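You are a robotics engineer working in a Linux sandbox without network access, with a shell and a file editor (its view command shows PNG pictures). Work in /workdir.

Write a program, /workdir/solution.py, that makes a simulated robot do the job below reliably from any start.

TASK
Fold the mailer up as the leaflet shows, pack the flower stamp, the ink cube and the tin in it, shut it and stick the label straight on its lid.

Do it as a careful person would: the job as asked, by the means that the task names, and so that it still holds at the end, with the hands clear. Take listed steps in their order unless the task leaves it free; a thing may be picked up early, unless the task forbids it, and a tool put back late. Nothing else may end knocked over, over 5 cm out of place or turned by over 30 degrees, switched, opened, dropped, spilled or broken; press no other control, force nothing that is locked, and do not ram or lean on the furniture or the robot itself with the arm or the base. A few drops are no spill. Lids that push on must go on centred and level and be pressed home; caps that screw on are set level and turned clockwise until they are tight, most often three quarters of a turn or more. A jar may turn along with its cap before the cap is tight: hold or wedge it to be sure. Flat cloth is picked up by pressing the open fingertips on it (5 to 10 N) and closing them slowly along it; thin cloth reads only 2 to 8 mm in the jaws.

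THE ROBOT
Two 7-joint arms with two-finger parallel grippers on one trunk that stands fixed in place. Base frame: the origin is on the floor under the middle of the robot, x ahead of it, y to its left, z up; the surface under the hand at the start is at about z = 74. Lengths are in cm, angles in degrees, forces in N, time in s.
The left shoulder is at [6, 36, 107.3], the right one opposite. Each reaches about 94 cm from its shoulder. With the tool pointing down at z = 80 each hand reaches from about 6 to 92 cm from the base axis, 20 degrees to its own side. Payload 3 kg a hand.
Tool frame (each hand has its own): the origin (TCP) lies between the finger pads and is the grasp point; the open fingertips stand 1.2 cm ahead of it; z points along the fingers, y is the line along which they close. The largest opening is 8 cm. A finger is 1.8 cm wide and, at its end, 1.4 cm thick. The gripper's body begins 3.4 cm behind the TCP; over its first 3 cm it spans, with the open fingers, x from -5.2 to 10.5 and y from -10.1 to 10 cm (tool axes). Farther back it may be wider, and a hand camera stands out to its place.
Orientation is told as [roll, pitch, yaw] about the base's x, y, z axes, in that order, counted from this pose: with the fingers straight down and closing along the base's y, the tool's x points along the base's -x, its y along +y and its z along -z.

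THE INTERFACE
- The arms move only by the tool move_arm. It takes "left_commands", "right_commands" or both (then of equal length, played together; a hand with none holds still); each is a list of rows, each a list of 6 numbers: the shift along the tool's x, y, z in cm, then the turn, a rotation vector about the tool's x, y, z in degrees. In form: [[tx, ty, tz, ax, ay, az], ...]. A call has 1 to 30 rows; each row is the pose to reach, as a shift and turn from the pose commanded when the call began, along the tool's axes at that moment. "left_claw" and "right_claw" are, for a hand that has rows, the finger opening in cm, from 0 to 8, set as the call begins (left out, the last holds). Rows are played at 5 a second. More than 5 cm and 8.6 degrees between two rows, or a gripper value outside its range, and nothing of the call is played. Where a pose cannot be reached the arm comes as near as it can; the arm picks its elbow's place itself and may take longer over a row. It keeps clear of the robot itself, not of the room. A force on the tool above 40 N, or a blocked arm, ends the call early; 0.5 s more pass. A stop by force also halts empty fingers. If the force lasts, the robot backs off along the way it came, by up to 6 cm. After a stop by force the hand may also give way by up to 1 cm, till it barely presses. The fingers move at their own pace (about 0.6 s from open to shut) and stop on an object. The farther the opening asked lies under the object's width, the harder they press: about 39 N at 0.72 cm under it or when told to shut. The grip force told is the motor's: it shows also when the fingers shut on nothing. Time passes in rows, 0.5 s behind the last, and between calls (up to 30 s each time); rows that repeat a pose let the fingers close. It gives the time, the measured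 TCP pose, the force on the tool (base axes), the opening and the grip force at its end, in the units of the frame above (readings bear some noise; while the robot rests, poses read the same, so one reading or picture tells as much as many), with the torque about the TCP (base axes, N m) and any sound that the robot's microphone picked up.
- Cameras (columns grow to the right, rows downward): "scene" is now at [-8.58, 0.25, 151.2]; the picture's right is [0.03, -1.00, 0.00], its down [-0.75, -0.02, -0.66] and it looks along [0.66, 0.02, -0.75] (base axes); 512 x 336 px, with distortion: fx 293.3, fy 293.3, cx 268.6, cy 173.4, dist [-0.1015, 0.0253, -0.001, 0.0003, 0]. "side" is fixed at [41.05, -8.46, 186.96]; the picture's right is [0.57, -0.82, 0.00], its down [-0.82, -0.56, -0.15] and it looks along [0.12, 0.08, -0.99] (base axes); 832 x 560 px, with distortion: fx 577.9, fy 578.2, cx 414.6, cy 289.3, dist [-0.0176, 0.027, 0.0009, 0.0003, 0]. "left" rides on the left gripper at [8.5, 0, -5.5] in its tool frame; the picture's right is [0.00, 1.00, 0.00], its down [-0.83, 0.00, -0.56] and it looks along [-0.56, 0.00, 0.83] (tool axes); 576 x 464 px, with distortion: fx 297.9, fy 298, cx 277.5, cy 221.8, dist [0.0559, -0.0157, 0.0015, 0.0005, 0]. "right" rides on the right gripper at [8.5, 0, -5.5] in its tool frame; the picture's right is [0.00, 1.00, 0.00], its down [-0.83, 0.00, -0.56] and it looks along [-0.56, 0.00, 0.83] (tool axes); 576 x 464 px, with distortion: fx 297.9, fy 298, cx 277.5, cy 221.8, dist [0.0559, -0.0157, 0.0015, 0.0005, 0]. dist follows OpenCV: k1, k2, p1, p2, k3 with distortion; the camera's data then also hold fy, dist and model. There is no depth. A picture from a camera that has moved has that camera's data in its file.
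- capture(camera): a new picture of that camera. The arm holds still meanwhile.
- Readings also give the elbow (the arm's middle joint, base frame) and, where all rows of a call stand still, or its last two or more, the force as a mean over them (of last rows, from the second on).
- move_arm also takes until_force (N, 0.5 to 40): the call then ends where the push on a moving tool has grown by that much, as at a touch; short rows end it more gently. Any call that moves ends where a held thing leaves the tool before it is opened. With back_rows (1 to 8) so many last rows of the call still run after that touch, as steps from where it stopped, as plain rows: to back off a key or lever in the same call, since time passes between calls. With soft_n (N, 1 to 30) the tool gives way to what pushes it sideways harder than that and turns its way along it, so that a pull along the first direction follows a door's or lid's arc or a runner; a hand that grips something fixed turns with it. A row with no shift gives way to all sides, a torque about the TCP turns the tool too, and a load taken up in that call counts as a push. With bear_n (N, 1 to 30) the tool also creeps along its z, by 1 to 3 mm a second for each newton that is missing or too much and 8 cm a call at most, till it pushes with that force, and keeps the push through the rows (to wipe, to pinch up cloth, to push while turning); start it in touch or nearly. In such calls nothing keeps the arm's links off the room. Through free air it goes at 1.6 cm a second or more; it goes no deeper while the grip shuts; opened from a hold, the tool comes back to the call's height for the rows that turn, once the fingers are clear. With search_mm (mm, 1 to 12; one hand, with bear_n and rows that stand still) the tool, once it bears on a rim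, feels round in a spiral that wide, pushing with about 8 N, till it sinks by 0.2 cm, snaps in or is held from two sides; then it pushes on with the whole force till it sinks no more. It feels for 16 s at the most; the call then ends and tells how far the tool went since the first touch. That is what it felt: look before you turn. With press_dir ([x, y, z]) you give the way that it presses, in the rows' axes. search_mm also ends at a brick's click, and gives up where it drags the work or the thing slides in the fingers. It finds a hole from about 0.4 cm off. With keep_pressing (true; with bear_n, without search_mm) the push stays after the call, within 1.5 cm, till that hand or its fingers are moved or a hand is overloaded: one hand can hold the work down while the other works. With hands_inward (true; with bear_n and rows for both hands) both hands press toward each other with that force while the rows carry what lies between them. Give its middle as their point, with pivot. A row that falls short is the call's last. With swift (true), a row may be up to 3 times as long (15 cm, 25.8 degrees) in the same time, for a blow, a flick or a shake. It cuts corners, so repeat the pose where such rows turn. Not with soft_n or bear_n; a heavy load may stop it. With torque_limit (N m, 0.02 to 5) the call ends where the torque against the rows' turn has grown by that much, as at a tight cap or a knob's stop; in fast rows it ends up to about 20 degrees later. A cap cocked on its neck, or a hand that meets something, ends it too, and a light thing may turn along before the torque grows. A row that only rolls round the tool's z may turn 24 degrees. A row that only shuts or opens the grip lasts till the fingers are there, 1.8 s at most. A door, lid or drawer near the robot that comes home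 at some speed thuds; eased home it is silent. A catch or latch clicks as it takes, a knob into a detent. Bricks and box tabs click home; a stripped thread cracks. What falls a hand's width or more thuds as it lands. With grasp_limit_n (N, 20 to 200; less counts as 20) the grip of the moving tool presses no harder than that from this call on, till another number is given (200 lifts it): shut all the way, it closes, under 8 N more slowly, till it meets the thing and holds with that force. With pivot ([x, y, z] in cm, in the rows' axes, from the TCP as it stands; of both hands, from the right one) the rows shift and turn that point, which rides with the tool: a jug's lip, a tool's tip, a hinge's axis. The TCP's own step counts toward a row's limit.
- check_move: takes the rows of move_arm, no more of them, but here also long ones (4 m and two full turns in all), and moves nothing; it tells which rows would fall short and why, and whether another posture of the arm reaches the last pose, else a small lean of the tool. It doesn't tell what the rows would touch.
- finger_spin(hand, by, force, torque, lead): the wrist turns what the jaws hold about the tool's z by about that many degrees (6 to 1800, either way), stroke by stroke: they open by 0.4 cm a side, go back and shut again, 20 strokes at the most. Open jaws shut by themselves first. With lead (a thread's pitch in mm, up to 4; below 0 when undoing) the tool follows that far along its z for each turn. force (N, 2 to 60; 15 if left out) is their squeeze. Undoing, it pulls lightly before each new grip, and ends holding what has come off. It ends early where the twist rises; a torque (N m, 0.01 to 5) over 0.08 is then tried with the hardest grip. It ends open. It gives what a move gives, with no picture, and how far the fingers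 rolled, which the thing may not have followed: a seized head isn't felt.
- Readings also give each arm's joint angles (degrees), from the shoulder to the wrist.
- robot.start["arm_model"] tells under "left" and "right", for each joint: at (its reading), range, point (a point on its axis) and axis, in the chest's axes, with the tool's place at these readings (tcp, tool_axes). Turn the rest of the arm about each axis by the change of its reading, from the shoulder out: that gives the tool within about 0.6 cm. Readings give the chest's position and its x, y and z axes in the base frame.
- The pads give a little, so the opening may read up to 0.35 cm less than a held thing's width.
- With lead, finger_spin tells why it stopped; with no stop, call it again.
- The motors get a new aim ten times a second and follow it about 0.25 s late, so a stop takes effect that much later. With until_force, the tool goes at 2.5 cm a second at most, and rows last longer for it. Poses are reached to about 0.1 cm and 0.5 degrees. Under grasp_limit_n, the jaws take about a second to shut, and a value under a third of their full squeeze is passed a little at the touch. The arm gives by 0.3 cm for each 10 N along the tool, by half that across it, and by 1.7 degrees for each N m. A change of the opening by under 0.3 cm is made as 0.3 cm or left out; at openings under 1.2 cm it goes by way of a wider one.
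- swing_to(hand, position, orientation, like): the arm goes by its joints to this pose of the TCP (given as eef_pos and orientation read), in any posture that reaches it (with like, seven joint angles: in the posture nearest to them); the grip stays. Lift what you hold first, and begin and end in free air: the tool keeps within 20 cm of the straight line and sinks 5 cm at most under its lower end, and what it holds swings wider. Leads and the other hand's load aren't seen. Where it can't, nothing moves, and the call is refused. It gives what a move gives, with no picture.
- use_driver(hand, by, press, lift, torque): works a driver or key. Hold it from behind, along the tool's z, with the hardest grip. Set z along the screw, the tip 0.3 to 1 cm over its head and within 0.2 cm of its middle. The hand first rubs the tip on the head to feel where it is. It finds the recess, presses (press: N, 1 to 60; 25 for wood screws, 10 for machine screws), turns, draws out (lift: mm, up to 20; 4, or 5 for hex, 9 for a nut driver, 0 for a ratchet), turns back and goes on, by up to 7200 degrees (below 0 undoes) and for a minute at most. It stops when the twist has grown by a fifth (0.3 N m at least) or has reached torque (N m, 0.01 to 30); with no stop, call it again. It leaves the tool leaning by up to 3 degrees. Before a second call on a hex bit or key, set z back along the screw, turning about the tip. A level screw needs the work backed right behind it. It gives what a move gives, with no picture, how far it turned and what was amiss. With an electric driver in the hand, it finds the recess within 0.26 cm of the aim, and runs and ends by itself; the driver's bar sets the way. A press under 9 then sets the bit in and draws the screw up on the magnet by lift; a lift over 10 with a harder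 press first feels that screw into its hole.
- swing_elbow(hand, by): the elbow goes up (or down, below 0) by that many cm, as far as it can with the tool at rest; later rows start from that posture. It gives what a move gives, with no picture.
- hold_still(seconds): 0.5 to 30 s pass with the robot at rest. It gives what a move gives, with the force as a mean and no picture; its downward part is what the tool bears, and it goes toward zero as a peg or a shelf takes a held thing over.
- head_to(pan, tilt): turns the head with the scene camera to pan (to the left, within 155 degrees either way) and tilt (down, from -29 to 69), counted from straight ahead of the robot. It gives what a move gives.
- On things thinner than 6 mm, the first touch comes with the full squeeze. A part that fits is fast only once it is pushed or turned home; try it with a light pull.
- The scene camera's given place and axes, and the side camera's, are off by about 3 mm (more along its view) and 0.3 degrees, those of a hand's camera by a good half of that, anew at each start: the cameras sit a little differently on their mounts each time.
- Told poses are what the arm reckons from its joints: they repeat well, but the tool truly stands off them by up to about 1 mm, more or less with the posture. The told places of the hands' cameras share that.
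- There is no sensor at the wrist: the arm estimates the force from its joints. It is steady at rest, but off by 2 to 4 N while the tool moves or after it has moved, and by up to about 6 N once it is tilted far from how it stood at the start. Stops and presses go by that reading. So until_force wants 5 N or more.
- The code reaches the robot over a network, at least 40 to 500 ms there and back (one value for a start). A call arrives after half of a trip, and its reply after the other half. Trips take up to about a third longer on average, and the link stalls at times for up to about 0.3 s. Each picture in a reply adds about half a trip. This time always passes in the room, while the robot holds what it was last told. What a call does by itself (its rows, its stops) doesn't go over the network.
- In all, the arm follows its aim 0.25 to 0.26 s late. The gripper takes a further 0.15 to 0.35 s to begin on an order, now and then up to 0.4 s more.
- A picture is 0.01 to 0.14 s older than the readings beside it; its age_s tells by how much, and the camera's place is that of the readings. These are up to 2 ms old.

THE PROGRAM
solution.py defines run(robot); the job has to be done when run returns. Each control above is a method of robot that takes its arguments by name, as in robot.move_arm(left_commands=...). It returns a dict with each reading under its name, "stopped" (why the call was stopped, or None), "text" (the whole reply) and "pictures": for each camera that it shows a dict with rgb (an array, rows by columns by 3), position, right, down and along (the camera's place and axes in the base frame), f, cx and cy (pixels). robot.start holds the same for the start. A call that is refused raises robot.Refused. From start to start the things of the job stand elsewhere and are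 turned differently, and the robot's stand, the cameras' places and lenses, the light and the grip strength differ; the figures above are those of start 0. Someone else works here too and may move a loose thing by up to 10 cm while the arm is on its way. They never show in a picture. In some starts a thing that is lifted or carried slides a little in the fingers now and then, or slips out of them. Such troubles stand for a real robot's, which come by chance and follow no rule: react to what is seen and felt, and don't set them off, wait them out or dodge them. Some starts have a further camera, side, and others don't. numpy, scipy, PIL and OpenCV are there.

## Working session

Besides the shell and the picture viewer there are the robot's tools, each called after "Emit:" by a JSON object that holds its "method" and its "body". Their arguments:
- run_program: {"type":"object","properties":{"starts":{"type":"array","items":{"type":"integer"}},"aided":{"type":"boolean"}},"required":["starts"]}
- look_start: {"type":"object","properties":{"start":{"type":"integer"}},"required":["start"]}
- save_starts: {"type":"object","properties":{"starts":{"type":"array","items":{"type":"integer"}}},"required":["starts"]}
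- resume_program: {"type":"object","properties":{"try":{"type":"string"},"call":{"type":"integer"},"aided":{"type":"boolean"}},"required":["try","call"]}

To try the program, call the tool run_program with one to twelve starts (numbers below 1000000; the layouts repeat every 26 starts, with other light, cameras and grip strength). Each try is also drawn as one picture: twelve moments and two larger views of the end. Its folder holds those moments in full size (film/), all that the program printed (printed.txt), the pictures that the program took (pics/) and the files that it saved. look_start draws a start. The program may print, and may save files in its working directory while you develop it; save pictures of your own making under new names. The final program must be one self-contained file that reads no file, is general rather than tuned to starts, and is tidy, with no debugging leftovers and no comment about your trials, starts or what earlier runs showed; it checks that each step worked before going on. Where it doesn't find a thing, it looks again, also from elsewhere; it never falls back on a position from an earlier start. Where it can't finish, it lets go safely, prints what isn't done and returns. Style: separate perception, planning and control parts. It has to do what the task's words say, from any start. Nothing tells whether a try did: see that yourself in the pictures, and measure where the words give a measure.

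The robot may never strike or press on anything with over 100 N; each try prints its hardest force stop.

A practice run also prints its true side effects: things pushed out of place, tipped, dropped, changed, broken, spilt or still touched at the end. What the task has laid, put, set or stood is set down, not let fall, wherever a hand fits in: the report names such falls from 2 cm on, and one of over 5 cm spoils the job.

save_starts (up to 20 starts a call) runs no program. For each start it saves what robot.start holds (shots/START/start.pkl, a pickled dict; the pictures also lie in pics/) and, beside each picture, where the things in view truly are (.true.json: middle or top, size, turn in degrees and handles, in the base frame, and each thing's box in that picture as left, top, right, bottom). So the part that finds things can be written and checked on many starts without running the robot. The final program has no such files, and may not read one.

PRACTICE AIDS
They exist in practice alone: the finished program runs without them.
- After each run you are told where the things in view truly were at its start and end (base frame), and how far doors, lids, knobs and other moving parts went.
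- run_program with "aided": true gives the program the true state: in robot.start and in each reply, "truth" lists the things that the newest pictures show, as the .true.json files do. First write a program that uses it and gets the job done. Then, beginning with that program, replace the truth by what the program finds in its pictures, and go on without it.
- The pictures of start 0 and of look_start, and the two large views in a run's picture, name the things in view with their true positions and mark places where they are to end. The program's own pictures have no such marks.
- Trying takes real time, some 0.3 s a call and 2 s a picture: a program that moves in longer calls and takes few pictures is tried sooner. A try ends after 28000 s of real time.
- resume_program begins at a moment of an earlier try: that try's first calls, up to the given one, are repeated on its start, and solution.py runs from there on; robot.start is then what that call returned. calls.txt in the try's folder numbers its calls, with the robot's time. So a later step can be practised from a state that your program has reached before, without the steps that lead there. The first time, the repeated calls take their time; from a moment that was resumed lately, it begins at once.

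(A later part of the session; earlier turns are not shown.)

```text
truly, at the start (base frame, cm): mailer middle [44.8, -5.2, 74.1], turned -59.0 degrees; flower stamp middle [39.2, 26.6, 75.8], turned 114.0 degrees; mailer inside top [45.1, -5.0, 74.2], turned -59.0 degrees; ink cube middle [47.0, 29.4, 75.8], turned 104.0 degrees; tin middle [54.8, 32.3, 75.7], turned 110.0 degrees; label middle [51.3, -36.6, 81.5], turned -110.0 degrees; project board middle [47.0, 29.4, 74.4], turned 110.0 degrees; mailer right wall top middle [52.5, -18.1, 74.1], turned to 0.0 degrees (shut 90.0, open 0.0); mailer right inner wall middle [54.2, -20.9, 74.1], turned to 0.0 degrees (shut 90.0, open 0.0); mailer right outer wall middle [50.8, -15.3, 74.1], turned to -0.0 degrees (shut 90.0, open 0.0); mailer right back ear middle [58.0, -10.1, 74.1], turned to 0.0 degrees (shut 90.0, open 0.0); mailer right front ear middle [42.9, -19.1, 74.1], turned to -0.0 degrees (shut 90.0, open 0.0); label feeder middle [55.4, -38.1, 77.7], turned -110.0 degrees; mailer left lid wing middle [54.9, 12.7, 74.1], turned to 0.0 degrees (shut 90.0, open 0.0); mailer back wall middle [52.5, -0.6, 74.1], turned to -0.0 degrees (shut 90.0, open 0.0); mailer right lid wing middle [65.4, -4.6, 74.1], turned to 0.0 degrees (shut 90.0, open 0.0)
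truly, at the end (base frame, cm): mailer middle [44.8, -5.2, 74.1], turned -59.0 degrees; flower stamp middle [39.2, 26.6, 75.8], turned 114.0 degrees; mailer inside top [45.2, -5.0, 74.2], turned -59.0 degrees; ink cube middle [47.0, 29.4, 75.8], turned 104.0 degrees; tin middle [54.8, 32.3, 75.7], turned 110.0 degrees; label middle [51.3, -36.6, 81.5], turned -110.0 degrees; mailer back wall middle [52.5, -0.6, 74.1], turned to 0.0 degrees (shut 90.0, open 0.0); mailer front wall middle [37.2, -9.8, 74.1], turned to 0.1 degrees (shut 90.0, open 0.0); mailer right front ear middle [43.0, -19.1, 74.1], turned to 0.0 degrees (shut 90.0, open 0.0); mailer right outer wall middle [50.9, -15.2, 74.1], turned to 0.0 degrees (shut 90.0, open 0.0); mailer right back ear middle [58.0, -10.0, 74.1], turned to 0.0 degrees (shut 90.0, open 0.0); mailer left outer wall middle [38.8, 4.8, 74.1], turned to 0.0 degrees (shut 90.0, open 0.0); mailer left back ear middle [46.7, 8.7, 74.1], turned to 0.0 degrees (shut 90.0, open 0.0); mailer right wall top middle [52.6, -18.1, 74.1], turned to -0.0 degrees (shut 90.0, open 0.0); mailer lid middle [60.1, 4.0, 74.1], turned to -0.0 degrees (shut 90.0, open 0.0); mailer left wall top middle [37.1, 7.7, 74.1], turned to -0.0 degrees (shut 90.0, open 0.0)
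truly, parts that move: mailer right wall top turns from 90 (shut) to 0 (open) degrees: 0 at the start, 0 to 0 on the way, -0 at the end; mailer right inner wall turns from 90 (shut) to 0 (open) degrees: 0 at the start, 0 to 0 on the way, 0 at the end; mailer right outer wall turns from 90 (shut) to 0 (open) degrees: -0 at the start, -0 to -0 on the way, 0 at the end; mailer right back ear turns from 90 (shut) to 0 (open) degrees: 0 at the start, 0 to 0 on the way, 0 at the end; mailer right front ear turns from 90 (shut) to 0 (open) degrees: -0 at the start, -0 to -0 on the way, 0 at the end; mailer left lid wing turns from 90 (shut) to 0 (open) degrees: 0 at the start, 0 to 0 on the way, 0 at the end; mailer back wall turns from 90 (shut) to 0 (open) degrees: -0 at the start, -0 to -0 on the way, 0 at the end; mailer right lid wing turns from 90 (shut) to 0 (open) degrees: 0 at the start, 0 to 0 on the way, 0 at the end

start 2: the program ran to its end; ended at 124 s after 56 calls; force stops 0; side effects: kit box right inner is still touched; picture: runs/053_start2/film.png
truly, at the start (base frame, cm): mailer middle [51.3, 3.3, 74.1], turned -80.0 degrees; flower stamp middle [45.3, 31.3, 75.8], turned 120.0 degrees; mailer inside top [51.7, 3.4, 74.2], turned -80.0 degrees; ink cube middle [52.7, 35.0, 75.8], turned 110.0 degrees; tin middle [60.1, 38.7, 75.7], turned 116.0 degrees; label middle [61.3, -33.6, 81.5], turned -73.0 degrees; mailer right back ear middle [61.8, -6.0, 74.1], turned to 0.0 degrees (shut 90.0, open 0.0); mailer right lid wing middle [70.7, -3.6, 74.1], turned to 0.0 degrees (shut 90.0, open 0.0); mailer right wall top middle [53.8, -11.5, 74.1], turned to 0.0 degrees (shut 90.0, open 0.0); mailer right inner wall middle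 [54.4, -14.7, 74.1], turned to 0.0 degrees (shut 90.0, open 0.0); mailer right outer wall middle [53.3, -8.2, 74.1], turned to -0.0 degrees (shut 90.0, open 0.0); project board middle [52.7, 35.0, 74.4], turned 116.0 degrees; mailer back wall middle [60.1, 4.8, 74.1], turned to -0.0 degrees (shut 90.0, open 0.0); label feeder middle [65.5, -32.4, 77.7], turned -73.0 degrees; mailer lid middle [68.8, 6.3, 74.1], turned to 0.0 degrees (shut 90.0, open 0.0); mailer right front ear middle [44.5, -8.9, 74.1], turned to -0.0 degrees (shut 90.0, open 0.0)
truly, at the end (base frame, cm): mailer middle [47.1, -3.2, 74.1], turned -89.0 degrees; flower stamp middle [45.3, 31.3, 75.8], turned 120.0 degrees; mailer inside top [47.4, -3.2, 74.2], turned -89.0 degrees; ink cube middle [52.7, 35.0, 75.8], turned 110.0 degrees; tin middle [60.1, 38.7, 75.7], turned 116.0 degrees; label middle [61.3, -33.6, 81.5], turned -73.0 degrees; mailer right inner wall middle [47.4, -21.5, 74.1], turned to 0.9 degrees (shut 90.0, open 0.0); mailer right wall top middle [47.3, -18.2, 74.1], turned to -0.9 degrees (shut 90.0, open 0.0); mailer right outer wall middle [47.3, -14.9, 74.1], turned to -0.0 degrees (shut 90.0, open 0.0); mailer left inner wall middle [46.8, 13.1, 77.1], turned to 64.6 degrees (shut 90.0, open 0.0); mailer right front ear middle [39.8, -14.3, 76.6], turned to 0.0 degrees (shut 90.0, open 0.0); mailer left wall top middle [46.8, 11.8, 74.2], turned to 5.9 degrees (shut 90.0, open 0.0); mailer left outer wall middle [46.8, 8.5, 74.1], turned to 0.6 degrees (shut 90.0, open 0.0); mailer right back ear middle [56.0, -14.0, 74.1], turned to 0.7 degrees (shut 90.0, open 0.0); mailer left front ear middle [39.4, 7.6, 76.6], turned to -0.0 degrees (shut 90.0, open 0.0); mailer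 left back ear middle [55.6, 7.9, 74.1], turned to 0.1 degrees (shut 90.0, open 0.0)
truly, parts that move: mailer right back ear turns from 90 (shut) to 0 (open) degrees: 0 at the start, 0 to 0.7 on the way, 0.7 at the end; mailer right lid wing turns from 90 (shut) to 0 (open) degrees: 0 at the start, 0 to 0.1 on the way, 0.1 at the end; mailer right wall top turns from 90 (shut) to 0 (open) degrees: 0 at the start, -0.9 to 0 on the way, -0.9 at the end; mailer right inner wall turns from 90 (shut) to 0 (open) degrees: 0 at the start, 0 to 1 on the way, 0.9 at the end; mailer right outer wall turns from 90 (shut) to 0 (open) degrees: -0 at the start, -0 to 0.1 on the way, -0 at the end; mailer back wall turns from 90 (shut) to 0 (open) degrees: -0 at the start, -0 to -0 on the way, -0 at the end; mailer lid turns from 90 (shut) to 0 (open) degrees: 0 at the start, 0 to 0 on the way, 0 at the end; mailer right front ear turns from 90 (shut) to 0 (open) degrees: -0 at the start, -0 to -0 on the way, 0 at the end

start 3: the program ran to its end; ended at 75 s after 37 calls; force stops 0; side effects: none; picture: runs/053_start3/film.png
truly, at the start (base frame, cm): mailer middle [59.7, -8.3, 74.1], turned -177.0 degrees; flower stamp middle [48.1, 26.5, 75.8], turned 51.0 degrees; mailer inside top [59.7, -8.7, 74.2], turned -177.0 degrees; ink cube middle [54.2, 20.8, 75.8], turned 41.0 degrees; tin middle [60.3, 15.2, 75.7], turned 47.0 degrees; label middle [59.7, -48.0, 81.5], turned -90.0 degrees; mailer right back ear middle [49.2, -17.6, 74.1], turned to 0.0 degrees (shut 90.0, open 0.0); mailer right lid wing middle [50.4, -26.7, 74.1], turned to 0.0 degrees (shut 90.0, open 0.0); mailer right outer wall middle [48.0, -8.8, 74.1], turned to -0.0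 degrees (shut 90.0, open 0.0); mailer right wall top middle [44.7, -9.0, 74.1], turned to 0.0 degrees (shut 90.0, open 0.0); mailer back wall middle [60.1, -17.2, 74.1], turned to -0.0 degrees (shut 90.0, open 0.0); mailer right inner wall middle [41.4, -9.1, 74.1], turned to 0.0 degrees (shut 90.0, open 0.0); mailer lid middle [60.5, -26.0, 74.1], turned to 0.0 degrees (shut 90.0, open 0.0); project board middle [54.2, 20.8, 74.4], turned 47.0 degrees; mailer right front ear middle [48.4, 0.0, 74.1], turned to -0.0 degrees (shut 90.0, open 0.0); mailer tuck flap middle [60.9, -34.6, 74.1], turned to -0.0 degrees (shut 90.0, open 0.0)
truly, at the end (base frame, cm): mailer middle [46.5, -9.7, 74.1], turned -89.0 degrees; flower stamp middle [48.1, 26.5, 75.8], turned 51.0 degrees; mailer inside top [46.9, -9.7, 74.2], turned -89.0 degrees; ink cube middle [54.2, 20.8, 75.8], turned 41.0 degrees; tin middle [60.3, 15.2, 75.7], turned 47.0 degrees; label middle [59.7, -48.0, 81.5], turned -90.0 degrees; mailer right front ear middle [39.1, -20.7, 76.4], turned to 0.0 degrees (shut 90.0, open 0.0); mailer right outer wall middle [46.7, -21.4, 74.1], turned to -0.0 degrees (shut 90.0, open 0.0); mailer right wall top middle [46.8, -24.7, 74.1], turned to 0.0 degrees (shut 90.0, open 0.0); mailer right inner wall middle [46.8, -28.0, 74.1], turned to 0.0 degrees (shut 90.0, open 0.0); mailer front wall middle [38.8, -9.8, 76.5], turned to 52.1 degrees (shut 90.0, open 0.0); mailer right back ear middle [55.5, -20.5, 74.1], turned to 0.2 degrees (shut 90.0, open 0.0); project board middle [54.2, 20.8, 74.4], turned 47.0 degrees; mailer back wall middle [55.5, -9.5, 74.1], turned to -0.0 degrees (shut 90.0, open 0.0); mailer left front ear middle [38.7, 1.1, 76.4], turned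 to -0.0 degrees (shut 90.0, open 0.0); mailer left inner wall middle [46.2, 8.6, 74.1], turned to 0.0 degrees (shut 90.0, open 0.0)
truly, parts that move: mailer right back ear turns from 90 (shut) to 0 (open) degrees: 0 at the start, 0 to 0.2 on the way, 0.2 at the end; mailer right lid wing turns from 90 (shut) to 0 (open) degrees: 0 at the start, 0 to 0 on the way, 0 at the end; mailer right outer wall turns from 90 (shut) to 0 (open) degrees: -0 at the start, -0 to 0.2 on the way, -0 at the end; mailer right wall top turns from 90 (shut) to 0 (open) degrees: 0 at the start, 0 to 0 on the way, 0 at the end; mailer back wall turns from 90 (shut) to 0 (open) degrees: -0 at the start, -0.2 to -0 on the way, -0 at the end; mailer right inner wall turns from 90 (shut) to 0 (open) degrees: 0 at the start, 0 to 0 on the way, 0 at the end; mailer lid turns from 90 (shut) to 0 (open) degrees: 0 at the start, 0 to 0 on the way, -0 at the end; mailer right front ear turns from 90 (shut) to 0 (open) degrees: -0 at the start, -0 to -0 on the way, 0 at the end

start 4: the program ran to its end; ended at 72 s after 31 calls; force stops 0; side effects: none; picture: runs/053_start4/film.png
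truly, at the start (base frame, cm): mailer middle [54.6, -9.7, 74.1], turned -95.0 degrees; flower stamp middle [54.9, 19.7, 75.8], turned 156.0 degrees; mailer inside top [55.0, -9.8, 74.2], turned -95.0 degrees; ink cube middle [58.8, 27.0, 75.8], turned 146.0 degrees; tin middle [62.7, 34.3, 75.7], turned 152.0 degrees; label middle [62.4, -38.6, 81.5], turned -98.0 degrees; project board middle [58.8, 27.0, 74.4], turned 152.0 degrees; mailer right wall top middle [53.3, -24.7, 74.1], turned to 0.0 degrees (shut 90.0, open 0.0); mailer right inner wall middle [53.0, -28.0, 74.1], turned to 0.0 degrees (shut 90.0, open 0.0); mailer right outer wall middle [53.6, -21.4, 74.1], turned to -0.0 degrees (shut 90.0, open 0.0); mailer right back ear middle [62.4, -21.4, 74.1], turned to 0.0 degrees (shut 90.0, open 0.0); mailer right front ear middle [44.9, -19.9, 74.1], turned to -0.0 degrees (shut 90.0, open 0.0); label feeder middle [66.6, -39.2, 77.7], turned -98.0 degrees; mailer back wall middle [63.5, -10.5, 74.1], turned to -0.0 degrees (shut 90.0, open 0.0); mailer right lid wing middle [71.6, -21.3, 74.1], turned to 0.0 degrees (shut 90.0, open 0.0); mailer left inner wall middle [56.1, 8.5, 74.1], turned to 0.0 degrees (shut 90.0, open 0.0)
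truly, at the end (base frame, cm): mailer middle [54.9, -9.8, 74.1], turned -96.0 degrees; flower stamp middle [54.9, 19.7, 75.8], turned 156.0 degrees; mailer inside top [55.3, -9.9, 74.2], turned -96.0 degrees; ink cube middle [58.8, 27.0, 75.8], turned 146.0 degrees; tin middle [62.7, 34.3, 75.7], turned 152.0 degrees; label middle [62.4, -38.6, 81.5], turned -98.0 degrees; mailer right front ear middle [45.1, -19.8, 74.6], turned to 0.0 degrees (shut 90.0, open 0.0); project board middle [58.8, 27.0, 74.4], turned 152.0 degrees; mailer left inner wall middle [56.8, 8.4, 74.1], turned to 0.0 degrees (shut 90.0, open 0.0); mailer left wall top middle [56.5, 5.1, 74.1], turned to -0.0 degrees (shut 90.0, open 0.0); mailer front wall middle [46.1, -8.9, 74.6], turned to 9.1 degrees (shut 90.0, open 0.0); mailer left outer wall middle [56.1, 1.8, 74.1], turned to 0.0 degrees (shut 90.0, open 0.0); mailer right wall top middle [53.3, -24.8, 74.1], turned to -0.0 degrees (shut 90.0, open 0.0); mailer left front ear middle [47.3, 2.0, 74.6], turned to 0.0 degrees (shut 90.0, open 0.0); mailer right inner wall middle [53.0, -28.0, 74.1], turned to -0.0 degrees (shut 90.0, open 0.0); mailer right outer wall middle [53.7, -21.5, 74.1], turned to 0.1 degrees (shut 90.0, open 0.0)
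truly, parts that move: mailer right wall top turns from 90 (shut) to 0 (open) degrees: 0 at the start, 0 to 0 on the way, -0 at the end; mailer right inner wall turns from 90 (shut) to 0 (open) degrees: 0 at the start, 0 to 0 on the way, -0 at the end; mailer right outer wall turns from 90 (shut) to 0 (open) degrees: -0 at the start, -0 to 0.1 on the way, 0.1 at the end; mailer right back ear turns from 90 (shut) to 0 (open) degrees: 0 at the start, 0 to 0 on the way, 0 at the end; mailer right front ear turns from 90 (shut) to 0 (open) degrees: -0 at the start, -0 to -0 on the way, 0 at the end; mailer back wall turns from 90 (shut) to 0 (open) degrees: -0 at the start, -0 to -0 on the way, -0 at the end; mailer right lid wing turns from 90 (shut) to 0 (open) degrees: 0 at the start, 0 to 0 on the way, 0 at the end; mailer left inner wall turns from 90 (shut) to 0 (open) degrees: 0 at the start, 0 to 0 on the way, 0 at the end

start 5: the program ran to its end; ended at 118 s after 56 calls; force stops 0; side effects: kit box right inner is still touched; picture: runs/053_start5/film.png
truly, at the start (base frame, cm): mailer middle [54.8, -21.4, 74.1], turned -13.0 degrees; flower stamp middle [63.0, 15.7, 75.8], turned -111.0 degrees; mailer inside top [54.9, -21.0, 74.2], turned -13.0 degrees; ink cube middle [55.4, 19.2, 75.8], turned -121.0 degrees; tin middle [47.9, 22.7, 75.7], turned -115.0 degrees; label middle [59.8, -49.3, 81.5], turned -66.0 degrees; project board middle [55.4, 19.2, 74.4], turned -115.0 degrees; mailer tuck flap middle [60.8, 4.2, 74.1], turned to -0.0 degrees (shut 90.0, open 0.0); label feeder middle [63.8, -47.6, 77.7], turned -66.0 degrees; mailer front wall middle [52.7, -30.1, 74.1], turned to 0.0 degrees (shut 90.0, open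 0.0); mailer right front ear middle [63.4, -32.5, 74.1], turned to -0.0 degrees (shut 90.0, open 0.0); mailer left lid wing middle [49.0, -1.7, 74.1], turned to 0.0 degrees (shut 90.0, open 0.0); mailer lid middle [58.8, -4.1, 74.1], turned to 0.0 degrees (shut 90.0, open 0.0); mailer right outer wall middle [66.2, -24.1, 74.1], turned to -0.0 degrees (shut 90.0, open 0.0); mailer right wall top middle [69.4, -24.9, 74.1], turned to 0.0 degrees (shut 90.0, open 0.0); mailer left front ear middle [42.1, -27.5, 74.1], turned to -0.0 degrees (shut 90.0, open 0.0)
truly, at the end (base frame, cm): mailer middle [46.1, -10.8, 74.1], turned -89.0 degrees; flower stamp middle [63.0, 15.7, 75.8], turned -111.0 degrees; mailer inside top [46.5, -10.8, 74.2], turned -89.0 degrees; ink cube middle [55.4, 19.2, 75.8], turned -121.0 degrees; tin middle [47.9, 22.7, 75.7], turned -115.0 degrees; label middle [59.8, -49.3, 81.5], turned -66.0 degrees; mailer right inner wall middle [46.5, -29.1, 74.1], turned to 0.9 degrees (shut 90.0, open 0.0); mailer right wall top middle [46.4, -25.8, 74.1], turned to -0.8 degrees (shut 90.0, open 0.0); mailer right outer wall middle [46.4, -22.5, 74.1], turned to -0.0 degrees (shut 90.0, open 0.0); mailer left inner wall middle [45.8, 5.6, 77.0], turned to 66.4 degrees (shut 90.0, open 0.0); mailer right front ear middle [38.9, -21.9, 76.6], turned to -0.0 degrees (shut 90.0, open 0.0); mailer left wall top middle [45.9, 4.2, 74.2], turned to 1.2 degrees (shut 90.0, open 0.0); mailer left outer wall middle [45.9, 0.9, 74.1], turned to 0.5 degrees (shut 90.0, open 0.0); mailer right back ear middle [55.1, -21.6, 74.1], turned to 0.8 degrees (shut 90.0, open 0.0); mailer left front ear middle [38.5, 0.0, 76.6], turned to 0.0 degrees (shut 90.0, open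 0.0); mailer left back ear middle [54.7, 0.3, 74.1], turned to 0.0 degrees (shut 90.0, open 0.0)
truly, parts that move: mailer tuck flap turns from 90 (shut) to 0 (open) degrees: -0 at the start, -0 to -0 on the way, -0 at the end; mailer front wall turns from 90 (shut) to 0 (open) degrees: 0 at the start, 0 to 105.1 on the way, 58.1 at the end; mailer right front ear turns from 90 (shut) to 0 (open) degrees: -0 at the start, -0 to -0 on the way, -0 at the end; mailer left lid wing turns from 90 (shut) to 0 (open) degrees: 0 at the start, 0 to 0.1 on the way, 0.1 at the end; mailer lid turns from 90 (shut) to 0 (open) degrees: 0 at the start, 0 to 0 on the way, -0 at the end; mailer right outer wall turns from 90 (shut) to 0 (open) degrees: -0 at the start, -0.2 to 0.4 on the way, -0 at the end; mailer right wall top turns from 90 (shut) to 0 (open) degrees: 0 at the start, -0.8 to 0 on the way, -0.8 at the end; mailer left front ear turns from 90 (shut) to 0 (open) degrees: -0 at the start, -0 to -0 on the way, 0 at the end

start 8: the program ran to its end; ended at 31 s after 19 calls; force stops 1, the hardest at 40 N; side effects: kit box is still touched; picture: runs/053_start8/film.png
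truly, at the start (base frame, cm): mailer middle [49.5, -3.4, 74.1], turned -72.0 degrees; flower stamp middle [41.0, 23.3, 75.8], turned 99.0 degrees; mailer inside top [49.8, -3.3, 74.2], turned -72.0 degrees; ink cube middle [49.3, 24.0, 75.8], turned 89.0 degrees; tin middle [57.6, 24.8, 75.7], turned 95.0 degrees; label middle [58.1, -37.4, 81.5], turned -94.0 degrees; mailer right inner wall middle [55.1, -20.8, 74.1], turned to 0.0 degrees (shut 90.0, open 0.0); mailer right wall top middle [54.1, -17.7, 74.1], turned to 0.0 degrees (shut 90.0, open 0.0); mailer right outer wall middle [53.0, -14.5, 74.1], turned to -0.0 degrees (shut 90.0, open 0.0); project board middle [49.3, 24.0, 74.4], turned 95.0 degrees; mailer right front ear middle [44.4, -16.5, 74.1], turned to -0.0 degrees (shut 90.0, open 0.0); mailer left lid wing middle [63.4, 11.7, 74.1], turned to 0.0 degrees (shut 90.0, open 0.0); mailer left back ear middle [54.5, 9.7, 74.1], turned to 0.0 degrees (shut 90.0, open 0.0); mailer right back ear middle [61.2, -11.1, 74.1], turned to 0.0 degrees (shut 90.0, open 0.0); label feeder middle [62.4, -37.7, 77.7], turned -94.0 degrees; mailer left inner wall middle [43.9, 14.0, 74.1], turned to 0.0 degrees (shut 90.0, open 0.0)
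truly, at the end (base frame, cm): mailer middle [49.7, -3.3, 74.1], turned -71.0 degrees; flower stamp middle [41.0, 23.3, 75.8], turned 99.0 degrees; mailer inside top [50.1, -3.2, 74.2], turned -71.0 degrees; ink cube middle [49.3, 24.0, 75.8], turned 89.0 degrees; tin middle [57.6, 24.8, 75.7], turned 95.0 degrees; label middle [58.1, -37.4, 81.5], turned -94.0 degrees; mailer back wall middle [58.2, -0.5, 74.1], turned to 0.0 degrees (shut 90.0, open 0.0); mailer front wall middle [41.3, -6.2, 74.1], turned to 0.4 degrees (shut 90.0, open 0.0); mailer right front ear middle [44.9, -16.5, 74.1], turned to 0.0 degrees (shut 90.0, open 0.0); mailer right outer wall middle [53.5, -14.4, 74.1], turned to 0.0 degrees (shut 90.0, open 0.0); mailer right back ear middle [61.5, -10.9, 74.1], turned to 0.1 degrees (shut 90.0, open 0.0); mailer left outer wall middle [46.0, 7.8, 74.1], turned to 0.0 degrees (shut 90.0, open 0.0); mailer left back ear middle [54.6, 9.8, 74.1], turned to 0.0 degrees (shut 90.0, open 0.0); mailer right wall top middle [54.5, -17.6, 74.1], turned to -0.0 degrees (shut 90.0, open 0.0); mailer lid middle [66.6, 2.3, 74.1], turned to 0.0 degrees (shut 90.0, open 0.0); mailer left wall top middle [44.9, 10.9, 74.1], turned to -0.0 degrees (shut 90.0, open 0.0)
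truly, parts that move: mailer right inner wall turns from 90 (shut) to 0 (open) degrees: 0 at the start, 0 to 0 on the way, 0 at the end; mailer right wall top turns from 90 (shut) to 0 (open) degrees: 0 at the start, 0 to 0 on the way, -0 at the end; mailer right outer wall turns from 90 (shut) to 0 (open) degrees: -0 at the start, -0 to -0 on the way, 0 at the end; mailer right front ear turns from 90 (shut) to 0 (open) degrees: -0 at the start, -0 to -0 on the way, 0 at the end; mailer left lid wing turns from 90 (shut) to 0 (open) degrees: 0 at the start, 0 to 0 on the way, 0 at the end; mailer left back ear turns from 90 (shut) to 0 (open) degrees: 0 at the start, 0 to 0 on the way, 0 at the end; mailer right back ear turns from 90 (shut) to 0 (open) degrees: 0 at the start, 0 to 0.1 on the way, 0.1 at the end; mailer left inner wall turns from 90 (shut) to 0 (open) degrees: 0 at the start, 0 to 0 on the way, 0 at the end

start 10: the program ran to its end; ended at 121 s after 57 calls; force stops 0; side effects: kit box right inner is still touched; picture: runs/053_start10/film.png
truly, at the start (base frame, cm): mailer middle [54.7, 5.3, 74.1], turned -77.0 degrees; flower stamp middle [72.3, 36.8, 75.8], turned -87.0 degrees; mailer inside top [55.1, 5.4, 74.2], turned -77.0 degrees; ink cube middle [64.0, 37.0, 75.8], turned -97.0 degrees; tin middle [55.7, 37.2, 75.7], turned -91.0 degrees; label middle [66.1, -26.6, 81.5], turned -113.0 degrees; mailer right inner wall middle [58.9, -12.5, 74.1], turned to 0.0 degrees (shut 90.0, open 0.0); mailer right wall top middle [58.1, -9.3, 74.1], turned to 0.0 degrees (shut 90.0, open 0.0); label feeder middle [70.0, -28.3, 77.7], turned -113.0 degrees; mailer right outer wall middle [57.4, -6.1, 74.1],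 turned to -0.0 degrees (shut 90.0, open 0.0); mailer right back ear middle [65.8, -3.3, 74.1], turned to 0.0 degrees (shut 90.0, open 0.0); mailer left inner wall middle [50.6, 23.2, 74.1], turned to 0.0 degrees (shut 90.0, open 0.0); mailer right front ear middle [48.6, -7.3, 74.1], turned to -0.0 degrees (shut 90.0, open 0.0); mailer left wall top middle [51.3, 20.0, 74.1], turned to 0.0 degrees (shut 90.0, open 0.0); mailer right lid wing middle [74.5, -0.4, 74.1], turned to 0.0 degrees (shut 90.0, open 0.0); mailer left front ear middle [43.7, 14.0, 74.1], turned to -0.0 degrees (shut 90.0, open 0.0)
truly, at the end (base frame, cm): mailer middle [47.5, -3.6, 74.1], turned -89.0 degrees; flower stamp middle [72.3, 36.8, 75.8], turned -87.0 degrees; mailer inside top [47.9, -3.6, 74.2], turned -89.0 degrees; ink cube middle [64.0, 37.0, 75.8], turned -97.0 degrees; tin middle [55.7, 37.2, 75.7], turned -91.0 degrees; label middle [66.1, -26.6, 81.5], turned -113.0 degrees; mailer right inner wall middle [47.9, -21.9, 74.1], turned to 0.9 degrees (shut 90.0, open 0.0); mailer right wall top middle [47.8, -18.6, 74.1], turned to -0.8 degrees (shut 90.0, open 0.0); mailer right outer wall middle [47.7, -15.3, 74.1], turned to -0.0 degrees (shut 90.0, open 0.0); mailer left inner wall middle [47.2, 12.9, 77.0], turned to 65.5 degrees (shut 90.0, open 0.0); mailer right front ear middle [40.1, -14.6, 76.5], turned to 0.0 degrees (shut 90.0, open 0.0); mailer left wall top middle [47.2, 11.5, 74.2], turned to 1.3 degrees (shut 90.0, open 0.0); mailer left outer wall middle [47.3, 8.1, 74.1], turned to 0.5 degrees (shut 90.0, open 0.0); mailer right back ear middle [56.5, -14.3, 74.1], turned to 0.2 degrees (shut 90.0, open 0.0); mailer left front ear middle [39.7, 7.2,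 76.5], turned to -0.0 degrees (shut 90.0, open 0.0); mailer left back ear middle [56.1, 7.6, 74.1], turned to 0.2 degrees (shut 90.0, open 0.0)
truly, parts that move: mailer right inner wall turns from 90 (shut) to 0 (open) degrees: 0 at the start, 0 to 1 on the way, 0.9 at the end; mailer right wall top turns from 90 (shut) to 0 (open) degrees: 0 at the start, -0.9 to 0 on the way, -0.8 at the end; mailer right outer wall turns from 90 (shut) to 0 (open) degrees: -0 at the start, -0 to 0.1 on the way, -0 at the end; mailer right back ear turns from 90 (shut) to 0 (open) degrees: 0 at the start, 0 to 0.2 on the way, 0.2 at the end; mailer left inner wall turns from 90 (shut) to 0 (open) degrees: 0 at the start, -0.1 to 120.7 on the way, 65.5 at the end; mailer right front ear turns from 90 (shut) to 0 (open) degrees: -0 at the start, -0 to -0 on the way, 0 at the end; mailer left wall top turns from 90 (shut) to 0 (open) degrees: 0 at the start, -0.2 to 12.6 on the way, 1.3 at the end; mailer right lid wing turns from 90 (shut) to 0 (open) degrees: 0 at the start, 0 to 0.2 on the way, 0.2 at the end

start 25: the program ran to its end; ended at 75 s after 38 calls; force stops 1, the hardest at 52 N; side effects: kit label feed is still touched; picture: runs/053_start25/film.png
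truly, at the start (base frame, cm): mailer middle [50.1, -3.6, 74.1], turned -84.0 degrees; flower stamp middle [59.6, 36.7, 75.8], turned -58.0 degrees; mailer inside top [50.5, -3.5, 74.2], turned -84.0 degrees; ink cube middle [52.3, 32.8, 75.8], turned -68.0 degrees; tin middle [44.9, 29.0, 75.7], turned -62.0 degrees; label middle [55.3, -38.5, 81.5], turned -76.0 degrees; mailer right back ear middle [60.1, -13.5, 74.1], turned to 0.0 degrees (shut 90.0, open 0.0); mailer right lid wing middle [69.0, -11.6, 74.1], turned to 0.0 degrees (shut 90.0, open 0.0); label feeder middle [59.5, -37.5, 77.7], turned -76.0 degrees; mailer right inner wall middle [52.1, -21.8, 74.1], turned to 0.0 degrees (shut 90.0, open 0.0); mailer right wall top middle [51.8, -18.5, 74.1], turned to 0.0 degrees (shut 90.0, open 0.0); mailer right outer wall middle [51.4, -15.2, 74.1], turned to -0.0 degrees (shut 90.0, open 0.0); mailer back wall middle [59.0, -2.6, 74.1], turned to -0.0 degrees (shut 90.0, open 0.0); mailer lid middle [67.8, -1.6, 74.1], turned to -0.0 degrees (shut 90.0, open 0.0); project board middle [52.3, 32.8, 74.4], turned -62.0 degrees; mailer left inner wall middle [48.1, 14.6, 74.1], turned to 0.0 degrees (shut 90.0, open 0.0)
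truly, at the end (base frame, cm): mailer middle [50.8, -3.4, 74.1], turned -82.0 degrees; flower stamp middle [59.6, 36.7, 75.8], turned -58.0 degrees; mailer inside top [51.2, -3.4, 74.2], turned -82.0 degrees; ink cube middle [52.3, 32.8, 75.8], turned -68.0 degrees; tin middle [44.9, 29.0, 75.7], turned -62.0 degrees; label middle [55.3, -38.5, 81.5], turned -76.0 degrees; mailer right inner wall middle [53.2, -21.6, 74.1], turned to -0.0 degrees (shut 90.0, open 0.0); mailer right wall top middle [52.8, -18.3, 74.1], turned to -0.0 degrees (shut 90.0, open 0.0); mailer right outer wall middle [52.3, -15.0, 74.1], turned to 0.0 degrees (shut 90.0, open 0.0); mailer right front ear middle [43.6, -15.5, 74.6], turned to 0.0 degrees (shut 90.0, open 0.0); mailer right back ear middle [60.9, -13.1, 74.1], turned to 0.3 degrees (shut 90.0, open 0.0); label feeder middle [59.4, -37.5, 77.7], turned -76.0 degrees; mailer front wall middle [42.0, -4.6, 74.6], turned to 9.7 degrees (shut 90.0, open 0.0); mailer right lid wing middle [69.9, -11.0, 74.1], turned to 0.2 degrees (shut 90.0, open 0.0); mailer back wall middle [59.6, -2.2, 74.1], turned to -0.0 degrees (shut 90.0, open 0.0); project board middle [52.3, 32.8, 74.4], turned -62.0 degrees
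truly, parts that move: mailer right back ear turns from 90 (shut) to 0 (open) degrees: 0 at the start, 0 to 0.3 on the way, 0.3 at the end; mailer right lid wing turns from 90 (shut) to 0 (open) degrees: 0 at the start, 0 to 0.2 on the way, 0.2 at the end; mailer right inner wall turns from 90 (shut) to 0 (open) degrees: 0 at the start, 0 to 0 on the way, -0 at the end; mailer right wall top turns from 90 (shut) to 0 (open) degrees: 0 at the start, 0 to 0 on the way, -0 at the end; mailer right outer wall turns from 90 (shut) to 0 (open) degrees: -0 at the start, -0 to 0.1 on the way, 0 at the end; mailer back wall turns from 90 (shut) to 0 (open) degrees: -0 at the start, -0 to 0.1 on the way, -0 at the end; mailer lid turns from 90 (shut) to 0 (open) degrees: -0 at the start, -0.1 to -0 on the way, 0 at the end; mailer left inner wall turns from 90 (shut) to 0 (open) degrees: 0 at the start, 0 to 0 on the way, 0 at the end

start 13: the program ran to its end; ended at 30 s after 15 calls; force stops 1, the hardest at 40 N; side effects: kit box is still touched; picture: runs/053_start13/film.png
truly, at the start (base frame, cm): mailer middle [44.7, 11.9, 74.1], turned -105.0 degrees; flower stamp middle [37.9, 44.6, 75.8], turned 81.0 degrees; mailer inside top [45.1, 11.8, 74.2], turned -105.0 degrees; ink cube middle [46.0, 42.7, 75.8], turned 71.0 degrees; tin middle [54.0, 40.8, 75.7], turned 77.0 degrees; label middle [54.0, -21.4, 81.5], turned -111.0 degrees; mailer right lid wing middle [59.4, -2.5, 74.1], turned to 0.0 degrees (shut 90.0, open 0.0); mailer lid middle [61.9, 7.3, 74.1], turned to 0.0 degrees (shut 90.0, open 0.0); project board middle [46.0, 42.7, 74.4], turned 77.0 degrees; mailer right back ear middle [50.3, -0.9, 74.1], turned to 0.0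 degrees (shut 90.0, open 0.0); mailer back wall middle [53.4, 9.6, 74.1], turned to -0.0 degrees (shut 90.0, open 0.0); mailer tuck flap middle [70.1, 5.1, 74.1], turned to -0.0 degrees (shut 90.0, open 0.0); mailer left lid wing middle [64.7, 17.0, 74.1], turned to 0.0 degrees (shut 90.0, open 0.0); mailer right outer wall middle [41.7, 0.7, 74.1], turned to -0.0 degrees (shut 90.0, open 0.0); label feeder middle [58.1, -22.9, 77.7], turned -111.0 degrees; mailer left inner wall middle [49.5, 29.6, 74.1], turned to 0.0 degrees (shut 90.0, open 0.0)
truly, at the end (base frame, cm): mailer middle [44.8, 11.9, 74.1], turned -105.0 degrees; flower stamp middle [37.9, 44.6, 75.8], turned 81.0 degrees; mailer inside top [45.2, 11.8, 74.2], turned -105.0 degrees; ink cube middle [46.0, 42.7, 75.8], turned 71.0 degrees; tin middle [54.0, 40.8, 75.7], turned 77.0 degrees; label middle [54.0, -21.4, 81.5], turned -111.0 degrees; mailer back wall middle [53.4, 9.6, 74.1], turned to 0.0 degrees (shut 90.0, open 0.0); mailer front wall middle [36.2, 14.3, 74.1], turned to 0.1 degrees (shut 90.0, open 0.0); mailer left front ear middle [39.2, 24.8, 74.1], turned to 0.0 degrees (shut 90.0, open 0.0); mailer left outer wall middle [47.9, 23.2, 74.1], turned to 0.0 degrees (shut 90.0, open 0.0); mailer left back ear middle [56.1, 20.2, 74.1], turned to 0.0 degrees (shut 90.0, open 0.0); mailer right outer wall middle [41.7, 0.7, 74.1], turned to 0.0 degrees (shut 90.0, open 0.0); mailer right back ear middle [50.4, -0.9, 74.1], turned to 0.0 degrees (shut 90.0, open 0.0); mailer lid middle [61.9, 7.3, 74.1], turned to 0.0 degrees (shut 90.0, open 0.0); mailer left wall top middle [48.7, 26.4, 74.1], turned to -0.0 degrees (shut 90.0, open 0.0); mailer right wall top middle [40.8, -2.6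, 74.1], turned to -0.0 degrees (shut 90.0, open 0.0)
truly, parts that move: mailer right lid wing turns from 90 (shut) to 0 (open) degrees: 0 at the start, 0 to 0 on the way, 0 at the end; mailer lid turns from 90 (shut) to 0 (open) degrees: 0 at the start, 0 to 0 on the way, 0 at the end; mailer right back ear turns from 90 (shut) to 0 (open) degrees: 0 at the start, 0 to 0 on the way, 0 at the end; mailer back wall turns from 90 (shut) to 0 (open) degrees: -0 at the start, -0 to -0 on the way, 0 at the end; mailer tuck flap turns from 90 (shut) to 0 (open) degrees: -0 at the start, -0 to -0 on the way, -0 at the end; mailer left lid wing turns from 90 (shut) to 0 (open) degrees: 0 at the start, 0 to 0 on the way, 0 at the end; mailer right outer wall turns from 90 (shut) to 0 (open) degrees: -0 at the start, -0 to -0 on the way, 0 at the end; mailer left inner wall turns from 90 (shut) to 0 (open) degrees: 0 at the start, 0 to 0 on the way, 0 at the end
```

```bash
cd /workdir; for s in 0 1 7 14 2 3 4 5 8 10 25 13; do echo "--- $s"; grep -E "edge b|squeeze|36:|64:|70:|behind|over|>>|front up" runs/053_start$s/log.txt | sed -E "s/  +/ /g; s/ q=.*//; s/\([0-9.,-]+ -?[0-9]+ [0-9]+\)//; s/f~[0-9]+ b~[0-9]+//; s/ idle.*//; s/ w=.*//; s/squeeze/s/" | cut -c1-105 | tr '\n' ';' | sed 's/; s /, /g; s/;/\n/g'; done
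```

```text
--- 0
30 edge beyond -0.19 floor 0.06:  | l p=[ -4.96 -13.06 1.24] F=[ 2. -2.5 3.3]
 >> 33.3 ['stopped in row 3 (left hand): the force on the tool passed its limit at 40 N (the readings are
--- 1
27 edge beyond -0.02 floor 0.05:  | r p=[ -2.97 -12.89 1.25] F=[-1.5 -1.2 -0.1], 0.15 push 6.7, 0.35 push 11.6, 0.54 push 15.2, 0.67 push 16.8, 0.78 push 18.9
39 36:  F=32 | r p=[ -2.88 -11.66 4.44] F=[ 1.2 -10.9 3.4]
42 64:  F=61 | r p=[-2.9 -9.61 6.18] F=[-0.5 -2. -1.1]
44 behind:  F=29 | r p=[ -2.99 -13.37 1.98] F=[-1.1 -0.5 0.2]
47 70:  F=65 | r p=[-2.89 -9.08 5.47] F=[-0.3 -2.6 0.5]
52 front over:  F=101 | r p=[-2.79 -6.01 5.41] F=[ 0.7 -0.8 1.3]
60 front up:  F=56
 >> 68.0 ['stopped in row 3 (right hand): the force on the tool passed its limit at 40 N (the readings ar
--- 7
26 edge beyond -0.12 floor -0.01:  | l p=[ -5.01 -12.99 1.25] F=[-0.2 -1.3 -0.1]
 >> 28.3 ['stopped in row 3 (left hand): the force on the tool passed its limit at 40 N (the readings are
--- 14
24 edge beyond -0.17 floor 0.04:  | r p=[ 5.04 -13.04 1.28] F=[-0.5 -1. 1.4]
 >> 26.1 ['stopped in row 2 (right hand): the force on the tool passed its limit at 40 N (the readings ar
--- 2
27 edge beyond 0.02 floor 0.00:  | r p=[ 5. -12.85 1.21] F=[ 0.2 -2.1 -0.4], 0.15 push 4.8, 0.35 push 11.0, 0.45 push 13.4, 0.52 push 13.2, 0.59 push 16.6
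38 36:  F=34 | r p=[ 5.06 -11.57 4.56] F=[-0.4 -5.5 2.6]
41 64:  F=62 | r p=[ 5.24 -9.42 6.27] F=[-1.1 -2.7 2.7]
43 behind:  F=30 | r p=[ 5.02 -13.31 1.98] F=[-1.7 2. -0.8]
46 70:  F=67 | r p=[ 5.2 -8.91 5.47] F=[-0.2 -2.7 -0.7]
51 front over:  F=103 | r p=[ 5.41 -5.63 5.42] F=[-0.2 -2. 0.3]
59 front up:   
99 edge beyond 0.06 floor 0.10:   | l p=[-22.69 -0.94 1.33] F=[ 1.2 -1.1 -0.1], 0.15 push 9.8, 0.27 push 11.0, 0.38 push 13.4, 0.45 push 15.6
108 36:   Lt=16 Li=18 | l p=[-21.51 -1.02 4.74] F=[-6.3 0.7 1.5]
111 64:   Lt=17 Li=47 | l p=[-19.23 -1.03 6.83] F=[-3.4 0.7 3.4]
114 behind:   Lt=5 Li=21 | l p=[-23.17 -1.02 2.19] F=[-0.9 -0.7 0.9]
117 70:   Lt=17 Li=57 | l p=[-18.33 -1.02 6.02] F=[-1.5 0.3 0.1]
121 over:   Lo=2 Lt=14 Li=119 | l p=[-13.27 -1.06 5.2 ] F=[-1. 0.8 0.4]
--- 3
24 edge beyond -0.55 floor -0.06:  | l p=[ 2.97 -13.42 1.14] F=[-0.3 1.1 1.9], 0.15 push 3.7, 0.35 push 3.8, 0.55 push 3.6, 0.75 push 4.4, 0.95 push 8.9
33 36:  F=29 | l p=[ 2.92 -11.99 4.18] F=[-1.5 -6.4 2.3]
36 64:  F=55 | l p=[ 2.93 -10.17 6.23] F=[-0.6 -4. 3.2]
38 behind:  F=25 | l p=[ 2.97 -13.96 1.89] F=[0.1 1.4 0.5]
41 70:  F=61 | l p=[ 2.9 -9.66 5.49] F=[-2.1 -2.3 0.7]
46 front over:  F=95 | l p=[ 2.91 -6.59 5.37] F=[-0.8 -1.5 -0.5]
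53 front up:  F=52
 >> 74.6 ['right hand out of reach, approached as far as the arm can: row 4 (row 4: joint 5, 6 at its end
--- 4
29 edge beyond -0.05 floor -0.01:  | l p=[ -4.9 -12.92 1.2 ] F=[-1.1 -1.9 0.8], 0.15 push 5.8, 0.33 push 9.5, 0.46 push 11.9, 0.55 push 14.5, 0.60 push 14.3
41 36:  F=29 | l p=[ -5.09 -11.64 4.31] F=[-4.2 -7.6 2.8]
44 64:  F=9 | l p=[-5.25 -9.34 6.15] F=[-1.5 0.2 -0.2]
47 behind:  F=9 | l p=[ -5.06 -13.37 1.93] F=[-4.9 2.1 0.4]
49 70:  F=9 | l p=[-5.27 -8.83 5.31] F=[ 1.4 1.7 -1.6]
55 front over:  F=9 | l p=[-5.45 -5.58 5.37] F=[-0.4 0.6 0.7]
64 front up:   
 >> 72.1 ['right hand out of reach, approached as far as the arm can: row 8 (row 8: joint 4 at its end (1
--- 5
24 edge beyond -0.21 floor 0.02:  | r p=[ -3.04 -13.08 1.3 ] F=[-0.2 -0.1 -0.8], 0.15 push 7.8, 0.30 push 11.3, 0.40 push 14.0, 0.46 push 16.4
33 36:  F=35 | r p=[ -2.95 -12. 4.64] F=[-0. -9.5 1.6]
36 64:  F=64 | r p=[-2.9 -9.79 6.33] F=[ 0.4 -1.8 -1.9]
38 behind:  F=31 | r p=[ -3. -13.56 1.98] F=[-0.1 1.1 -0.4]
41 70:  F=68 | r p=[-2.92 -9.27 5.42] F=[ 1.1 -1. -2. ]
46 front over:  F=105 | r p=[-2.85 -6.2 5.44] F=[ 1.2 -2.7 -0.7]
55 front up: b~0  F=58
94 edge beyond 0.45 floor 0.00:   | l p=[-22.3 -1.05 1.23] F=[ 0. 1.4 -1.2], 0.15 push 7.0, 0.32 push 11.8, 0.41 push 11.9, 0.50 push 14.5, 0.55 push 14.5
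104 36:   Lt=14 Li=21 | l p=[-21.05 -1.01 4.6 ] F=[-7.8 -0.5 3. ]
107 64:   Lt=13 Li=53 | l p=[-18.7 -0.99 6.68] F=[-1.2 0.2 -0.1]
110 behind:   Li=24 | l p=[-22.7 -1.01 1.99] F=[0.6 0.4 0.3]
112 70:   Lt=12 Li=62 | l p=[-17.87 -0.98 6.02] F=[-1.8 1.2 -1. ]
116 over:   Lo=2 Lt=10 Li=122 | l p=[-12.85 -1.02 5.2 ] F=[-0.7 2.2 0.2]
--- 8
24 edge beyond 0.11 floor 0.09:  | r p=[ 5.06 -12.76 1.3 ] F=[ 0.8 -0.1 0.4], 0.15 push 4.4, 0.35 push 10.5, 0.55 push 13.7, 0.75 push 18.0
 >> 31.2 ['stopped in row 3 (right hand): the force on the tool passed its limit at 40 N (the readings ar
--- 10
25 edge beyond 0.00 floor 0.05:  | r p=[ 5.01 -12.87 1.3 ] F=[-0.3 -2.5 0.3], 0.15 push 4.9, 0.35 push 11.0, 0.55 push 15.6, 0.75 push 17.9, 0.92 push 22.4
35 36:  F=29 | r p=[ 5.09 -11.53 4.29] F=[ 2.6 -7.5 2.3]
38 64:  F=56 | r p=[ 5.1 -9.5 6.48] F=[ 0.4 -9.4 8.5]
41 behind:  F=26 | r p=[ 5.06 -13.35 2. ] F=[ 0.3 -0.4 1.7]
43 70:  F=64 | r p=[ 5.17 -8.96 5.52] F=[-1.4 -2. 2. ]
48 front over:  F=97 | r p=[ 5.34 -5.72 5.41] F=[ 0.5 -2.7 1.2]
57 front up:   
97 edge beyond 0.12 floor 0.08:   | l p=[-22.63 -0.98 1.35] F=[ 1.2 0.3 -0.7], 0.15 push 5.3, 0.35 push 10.0, 0.55 push 15.0, 0.75 push 17.6, 0.92 push 21.1
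108 36:   Lt=13 Li=20 | l p=[-21.19 -1.02 4.57] F=[-8.8 2.2 4.1]
111 64:   Lt=8 Li=54 | l p=[-18.99 -1.03 6.67] F=[-4.3 -0.1 5.7]
113 behind:   Li=25 | l p=[-23.07 -1.02 2.07] F=[1.8 2. 2. ]
115 70:   Lt=11 Li=61 | l p=[-18.14 -1.02 6.05] F=[-3.8 1.9 2.2]
120 over:   Lt=9 Li=120 | l p=[-13.21 -1.02 5.14] F=[-1.4 1.5 2.5]
--- 25
24 edge beyond -0.22 floor 0.04:  | r p=[ 5.04 -13.09 1.29] F=[ 0.4 -2. -2.5], 0.15 push 3.3, 0.35 push 7.0, 0.55 push 11.7, 0.75 push 14.3, 0.95 push 17.1
34 36:  F=27 | r p=[ 5.04 -11.5 4.19] F=[-0.5 -5.2 -0.1]
37 64:  F=10 | r p=[ 5.16 -9.46 6.18] F=[-1.4 1.4 -1.9]
39 behind:  F=10 | r p=[ 5. -13.52 2.04] F=[-2.2 -0.4 -1.3]
41 70:  F=10 | r p=[ 5.19 -8.97 5.44] F=[-0.6 -0.1 -2.3]
47 front over:  F=10 | r p=[ 5.38 -5.76 5.41] F=[-1.3 -0.3 -0.2]
54 front up:   
 >> 75.2 ['stopped in row 9 (right hand): the force on the tool passed its limit at 52 N (the readings ar
--- 13
28 edge beyond 0.15 floor 0.02:  | l p=[ -5. -12.72 1.26] F=[0. 1.1 2. ]
 >> 30.4 ['stopped in row 2 (left hand): the force on the tool passed its limit at 40 N (the readings are
```

```bash
cd /workdir && W=330 ./T 53 1 6; W=330 ./T 53 3 8; tail -2 runs/053_start1/log.txt | head -1 | rev | cut -c1-130 | rev; tail -2 runs/053_start3/log.txt | head -1 | rev | cut -c1-130 | rev; grep -E "pinched|placed" runs/053_start*/log.txt | sed -E 's/.*start([0-9]+).*: (\(.*\)).*q=/\1 \2 /' | grep -v placed | cut -c1-120; ls runs/053_start1/film
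```

```text
--- 53/1
 look 5 err [-0.15 -0.05] 0.3 F=54/56
== place_blank(False) call 29
60 to pinch: (61.0,-3.1,0.1 -19 0) F=56
 >> 68.0 ['stopped in row 3 (right hand): the force on the tool passed its limit at 40 N (the readings are from after the stop); the commanded pose is now the measured one']
['run', '<module>', 'place_blank', 'take_front', 'go', 'go', 'move', '_play', " raise Trouble('a move was cut short')", '<run_path>.Trouble: a move was cut short'] [[16.1, 2.4, -4.6, 133.5, 0.6, 44.1, -97.5], [7.2, 42.8, 13.9, 99.5, 1.8, 53.0, -143.7]]
== end call 32
--- 53/3
 look 5 err [0.07 -0.11] -0.3 F=51/52
== place_blank(False) call 29
53 to pinch: (59.8,-8.3,0.1 -177 0) F=52
62 pinched: (59.6,-6.5,0.1 -178 0) F=78 | r p=[4.8 -5.67 5.7 ] F=[-1.1 3. 12.4] w=0.4
70 placed: (45.1,-9.7,0.1 -91 0) F=90
 >> 74.6 ['right hand out of reach, approached as far as the arm can: row 4 (row 4: joint 5, 6 at its end (1 is at the shoulder); short by 3.2 cm and 2.0 degrees)']
['run', '<module>', 'place_blank', 'go', 'go', 'move', '_play', " raise Trouble('a move was cut short')", '<run_path>.Trouble: a move was cut short'] [[8.1, 4.4, 8.7, 131.0, -0.7, 44.7, -69.9], [-8.2, 14.9, 20.1, 131.0, -162.9, -33.0, 87.2]]
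== end call 37
10 (52.8,4.7,0.1 -76 0) [ 13  30  23 130  19  15 -89]
2 (48.8,2.7,0.1 -79 0) [  21   24   19  138   40   12 -100]
25 (50.8,-3.4,0.1 -82 0) [ -7  28  35 140   7  10 -81]
3 (59.6,-6.5,0.1 -178 0) [ 46  33 -10 122 -27  11  61]
5 (54.5,-23.7,0.1 -14 0) [ -15   32   19  119   -6   47 -157]
00_0s.png
01_4s.png
02_8s.png
03_14s.png
04_23s.png
05_29s.png
06_42s.png
07_49s.png
08_56s.png
09_60s.png
10_66s.png
11_68s.pngbash: rev: command not found
bash: rev: command not found
bash: rev: command not found
bash: rev: command not found
```

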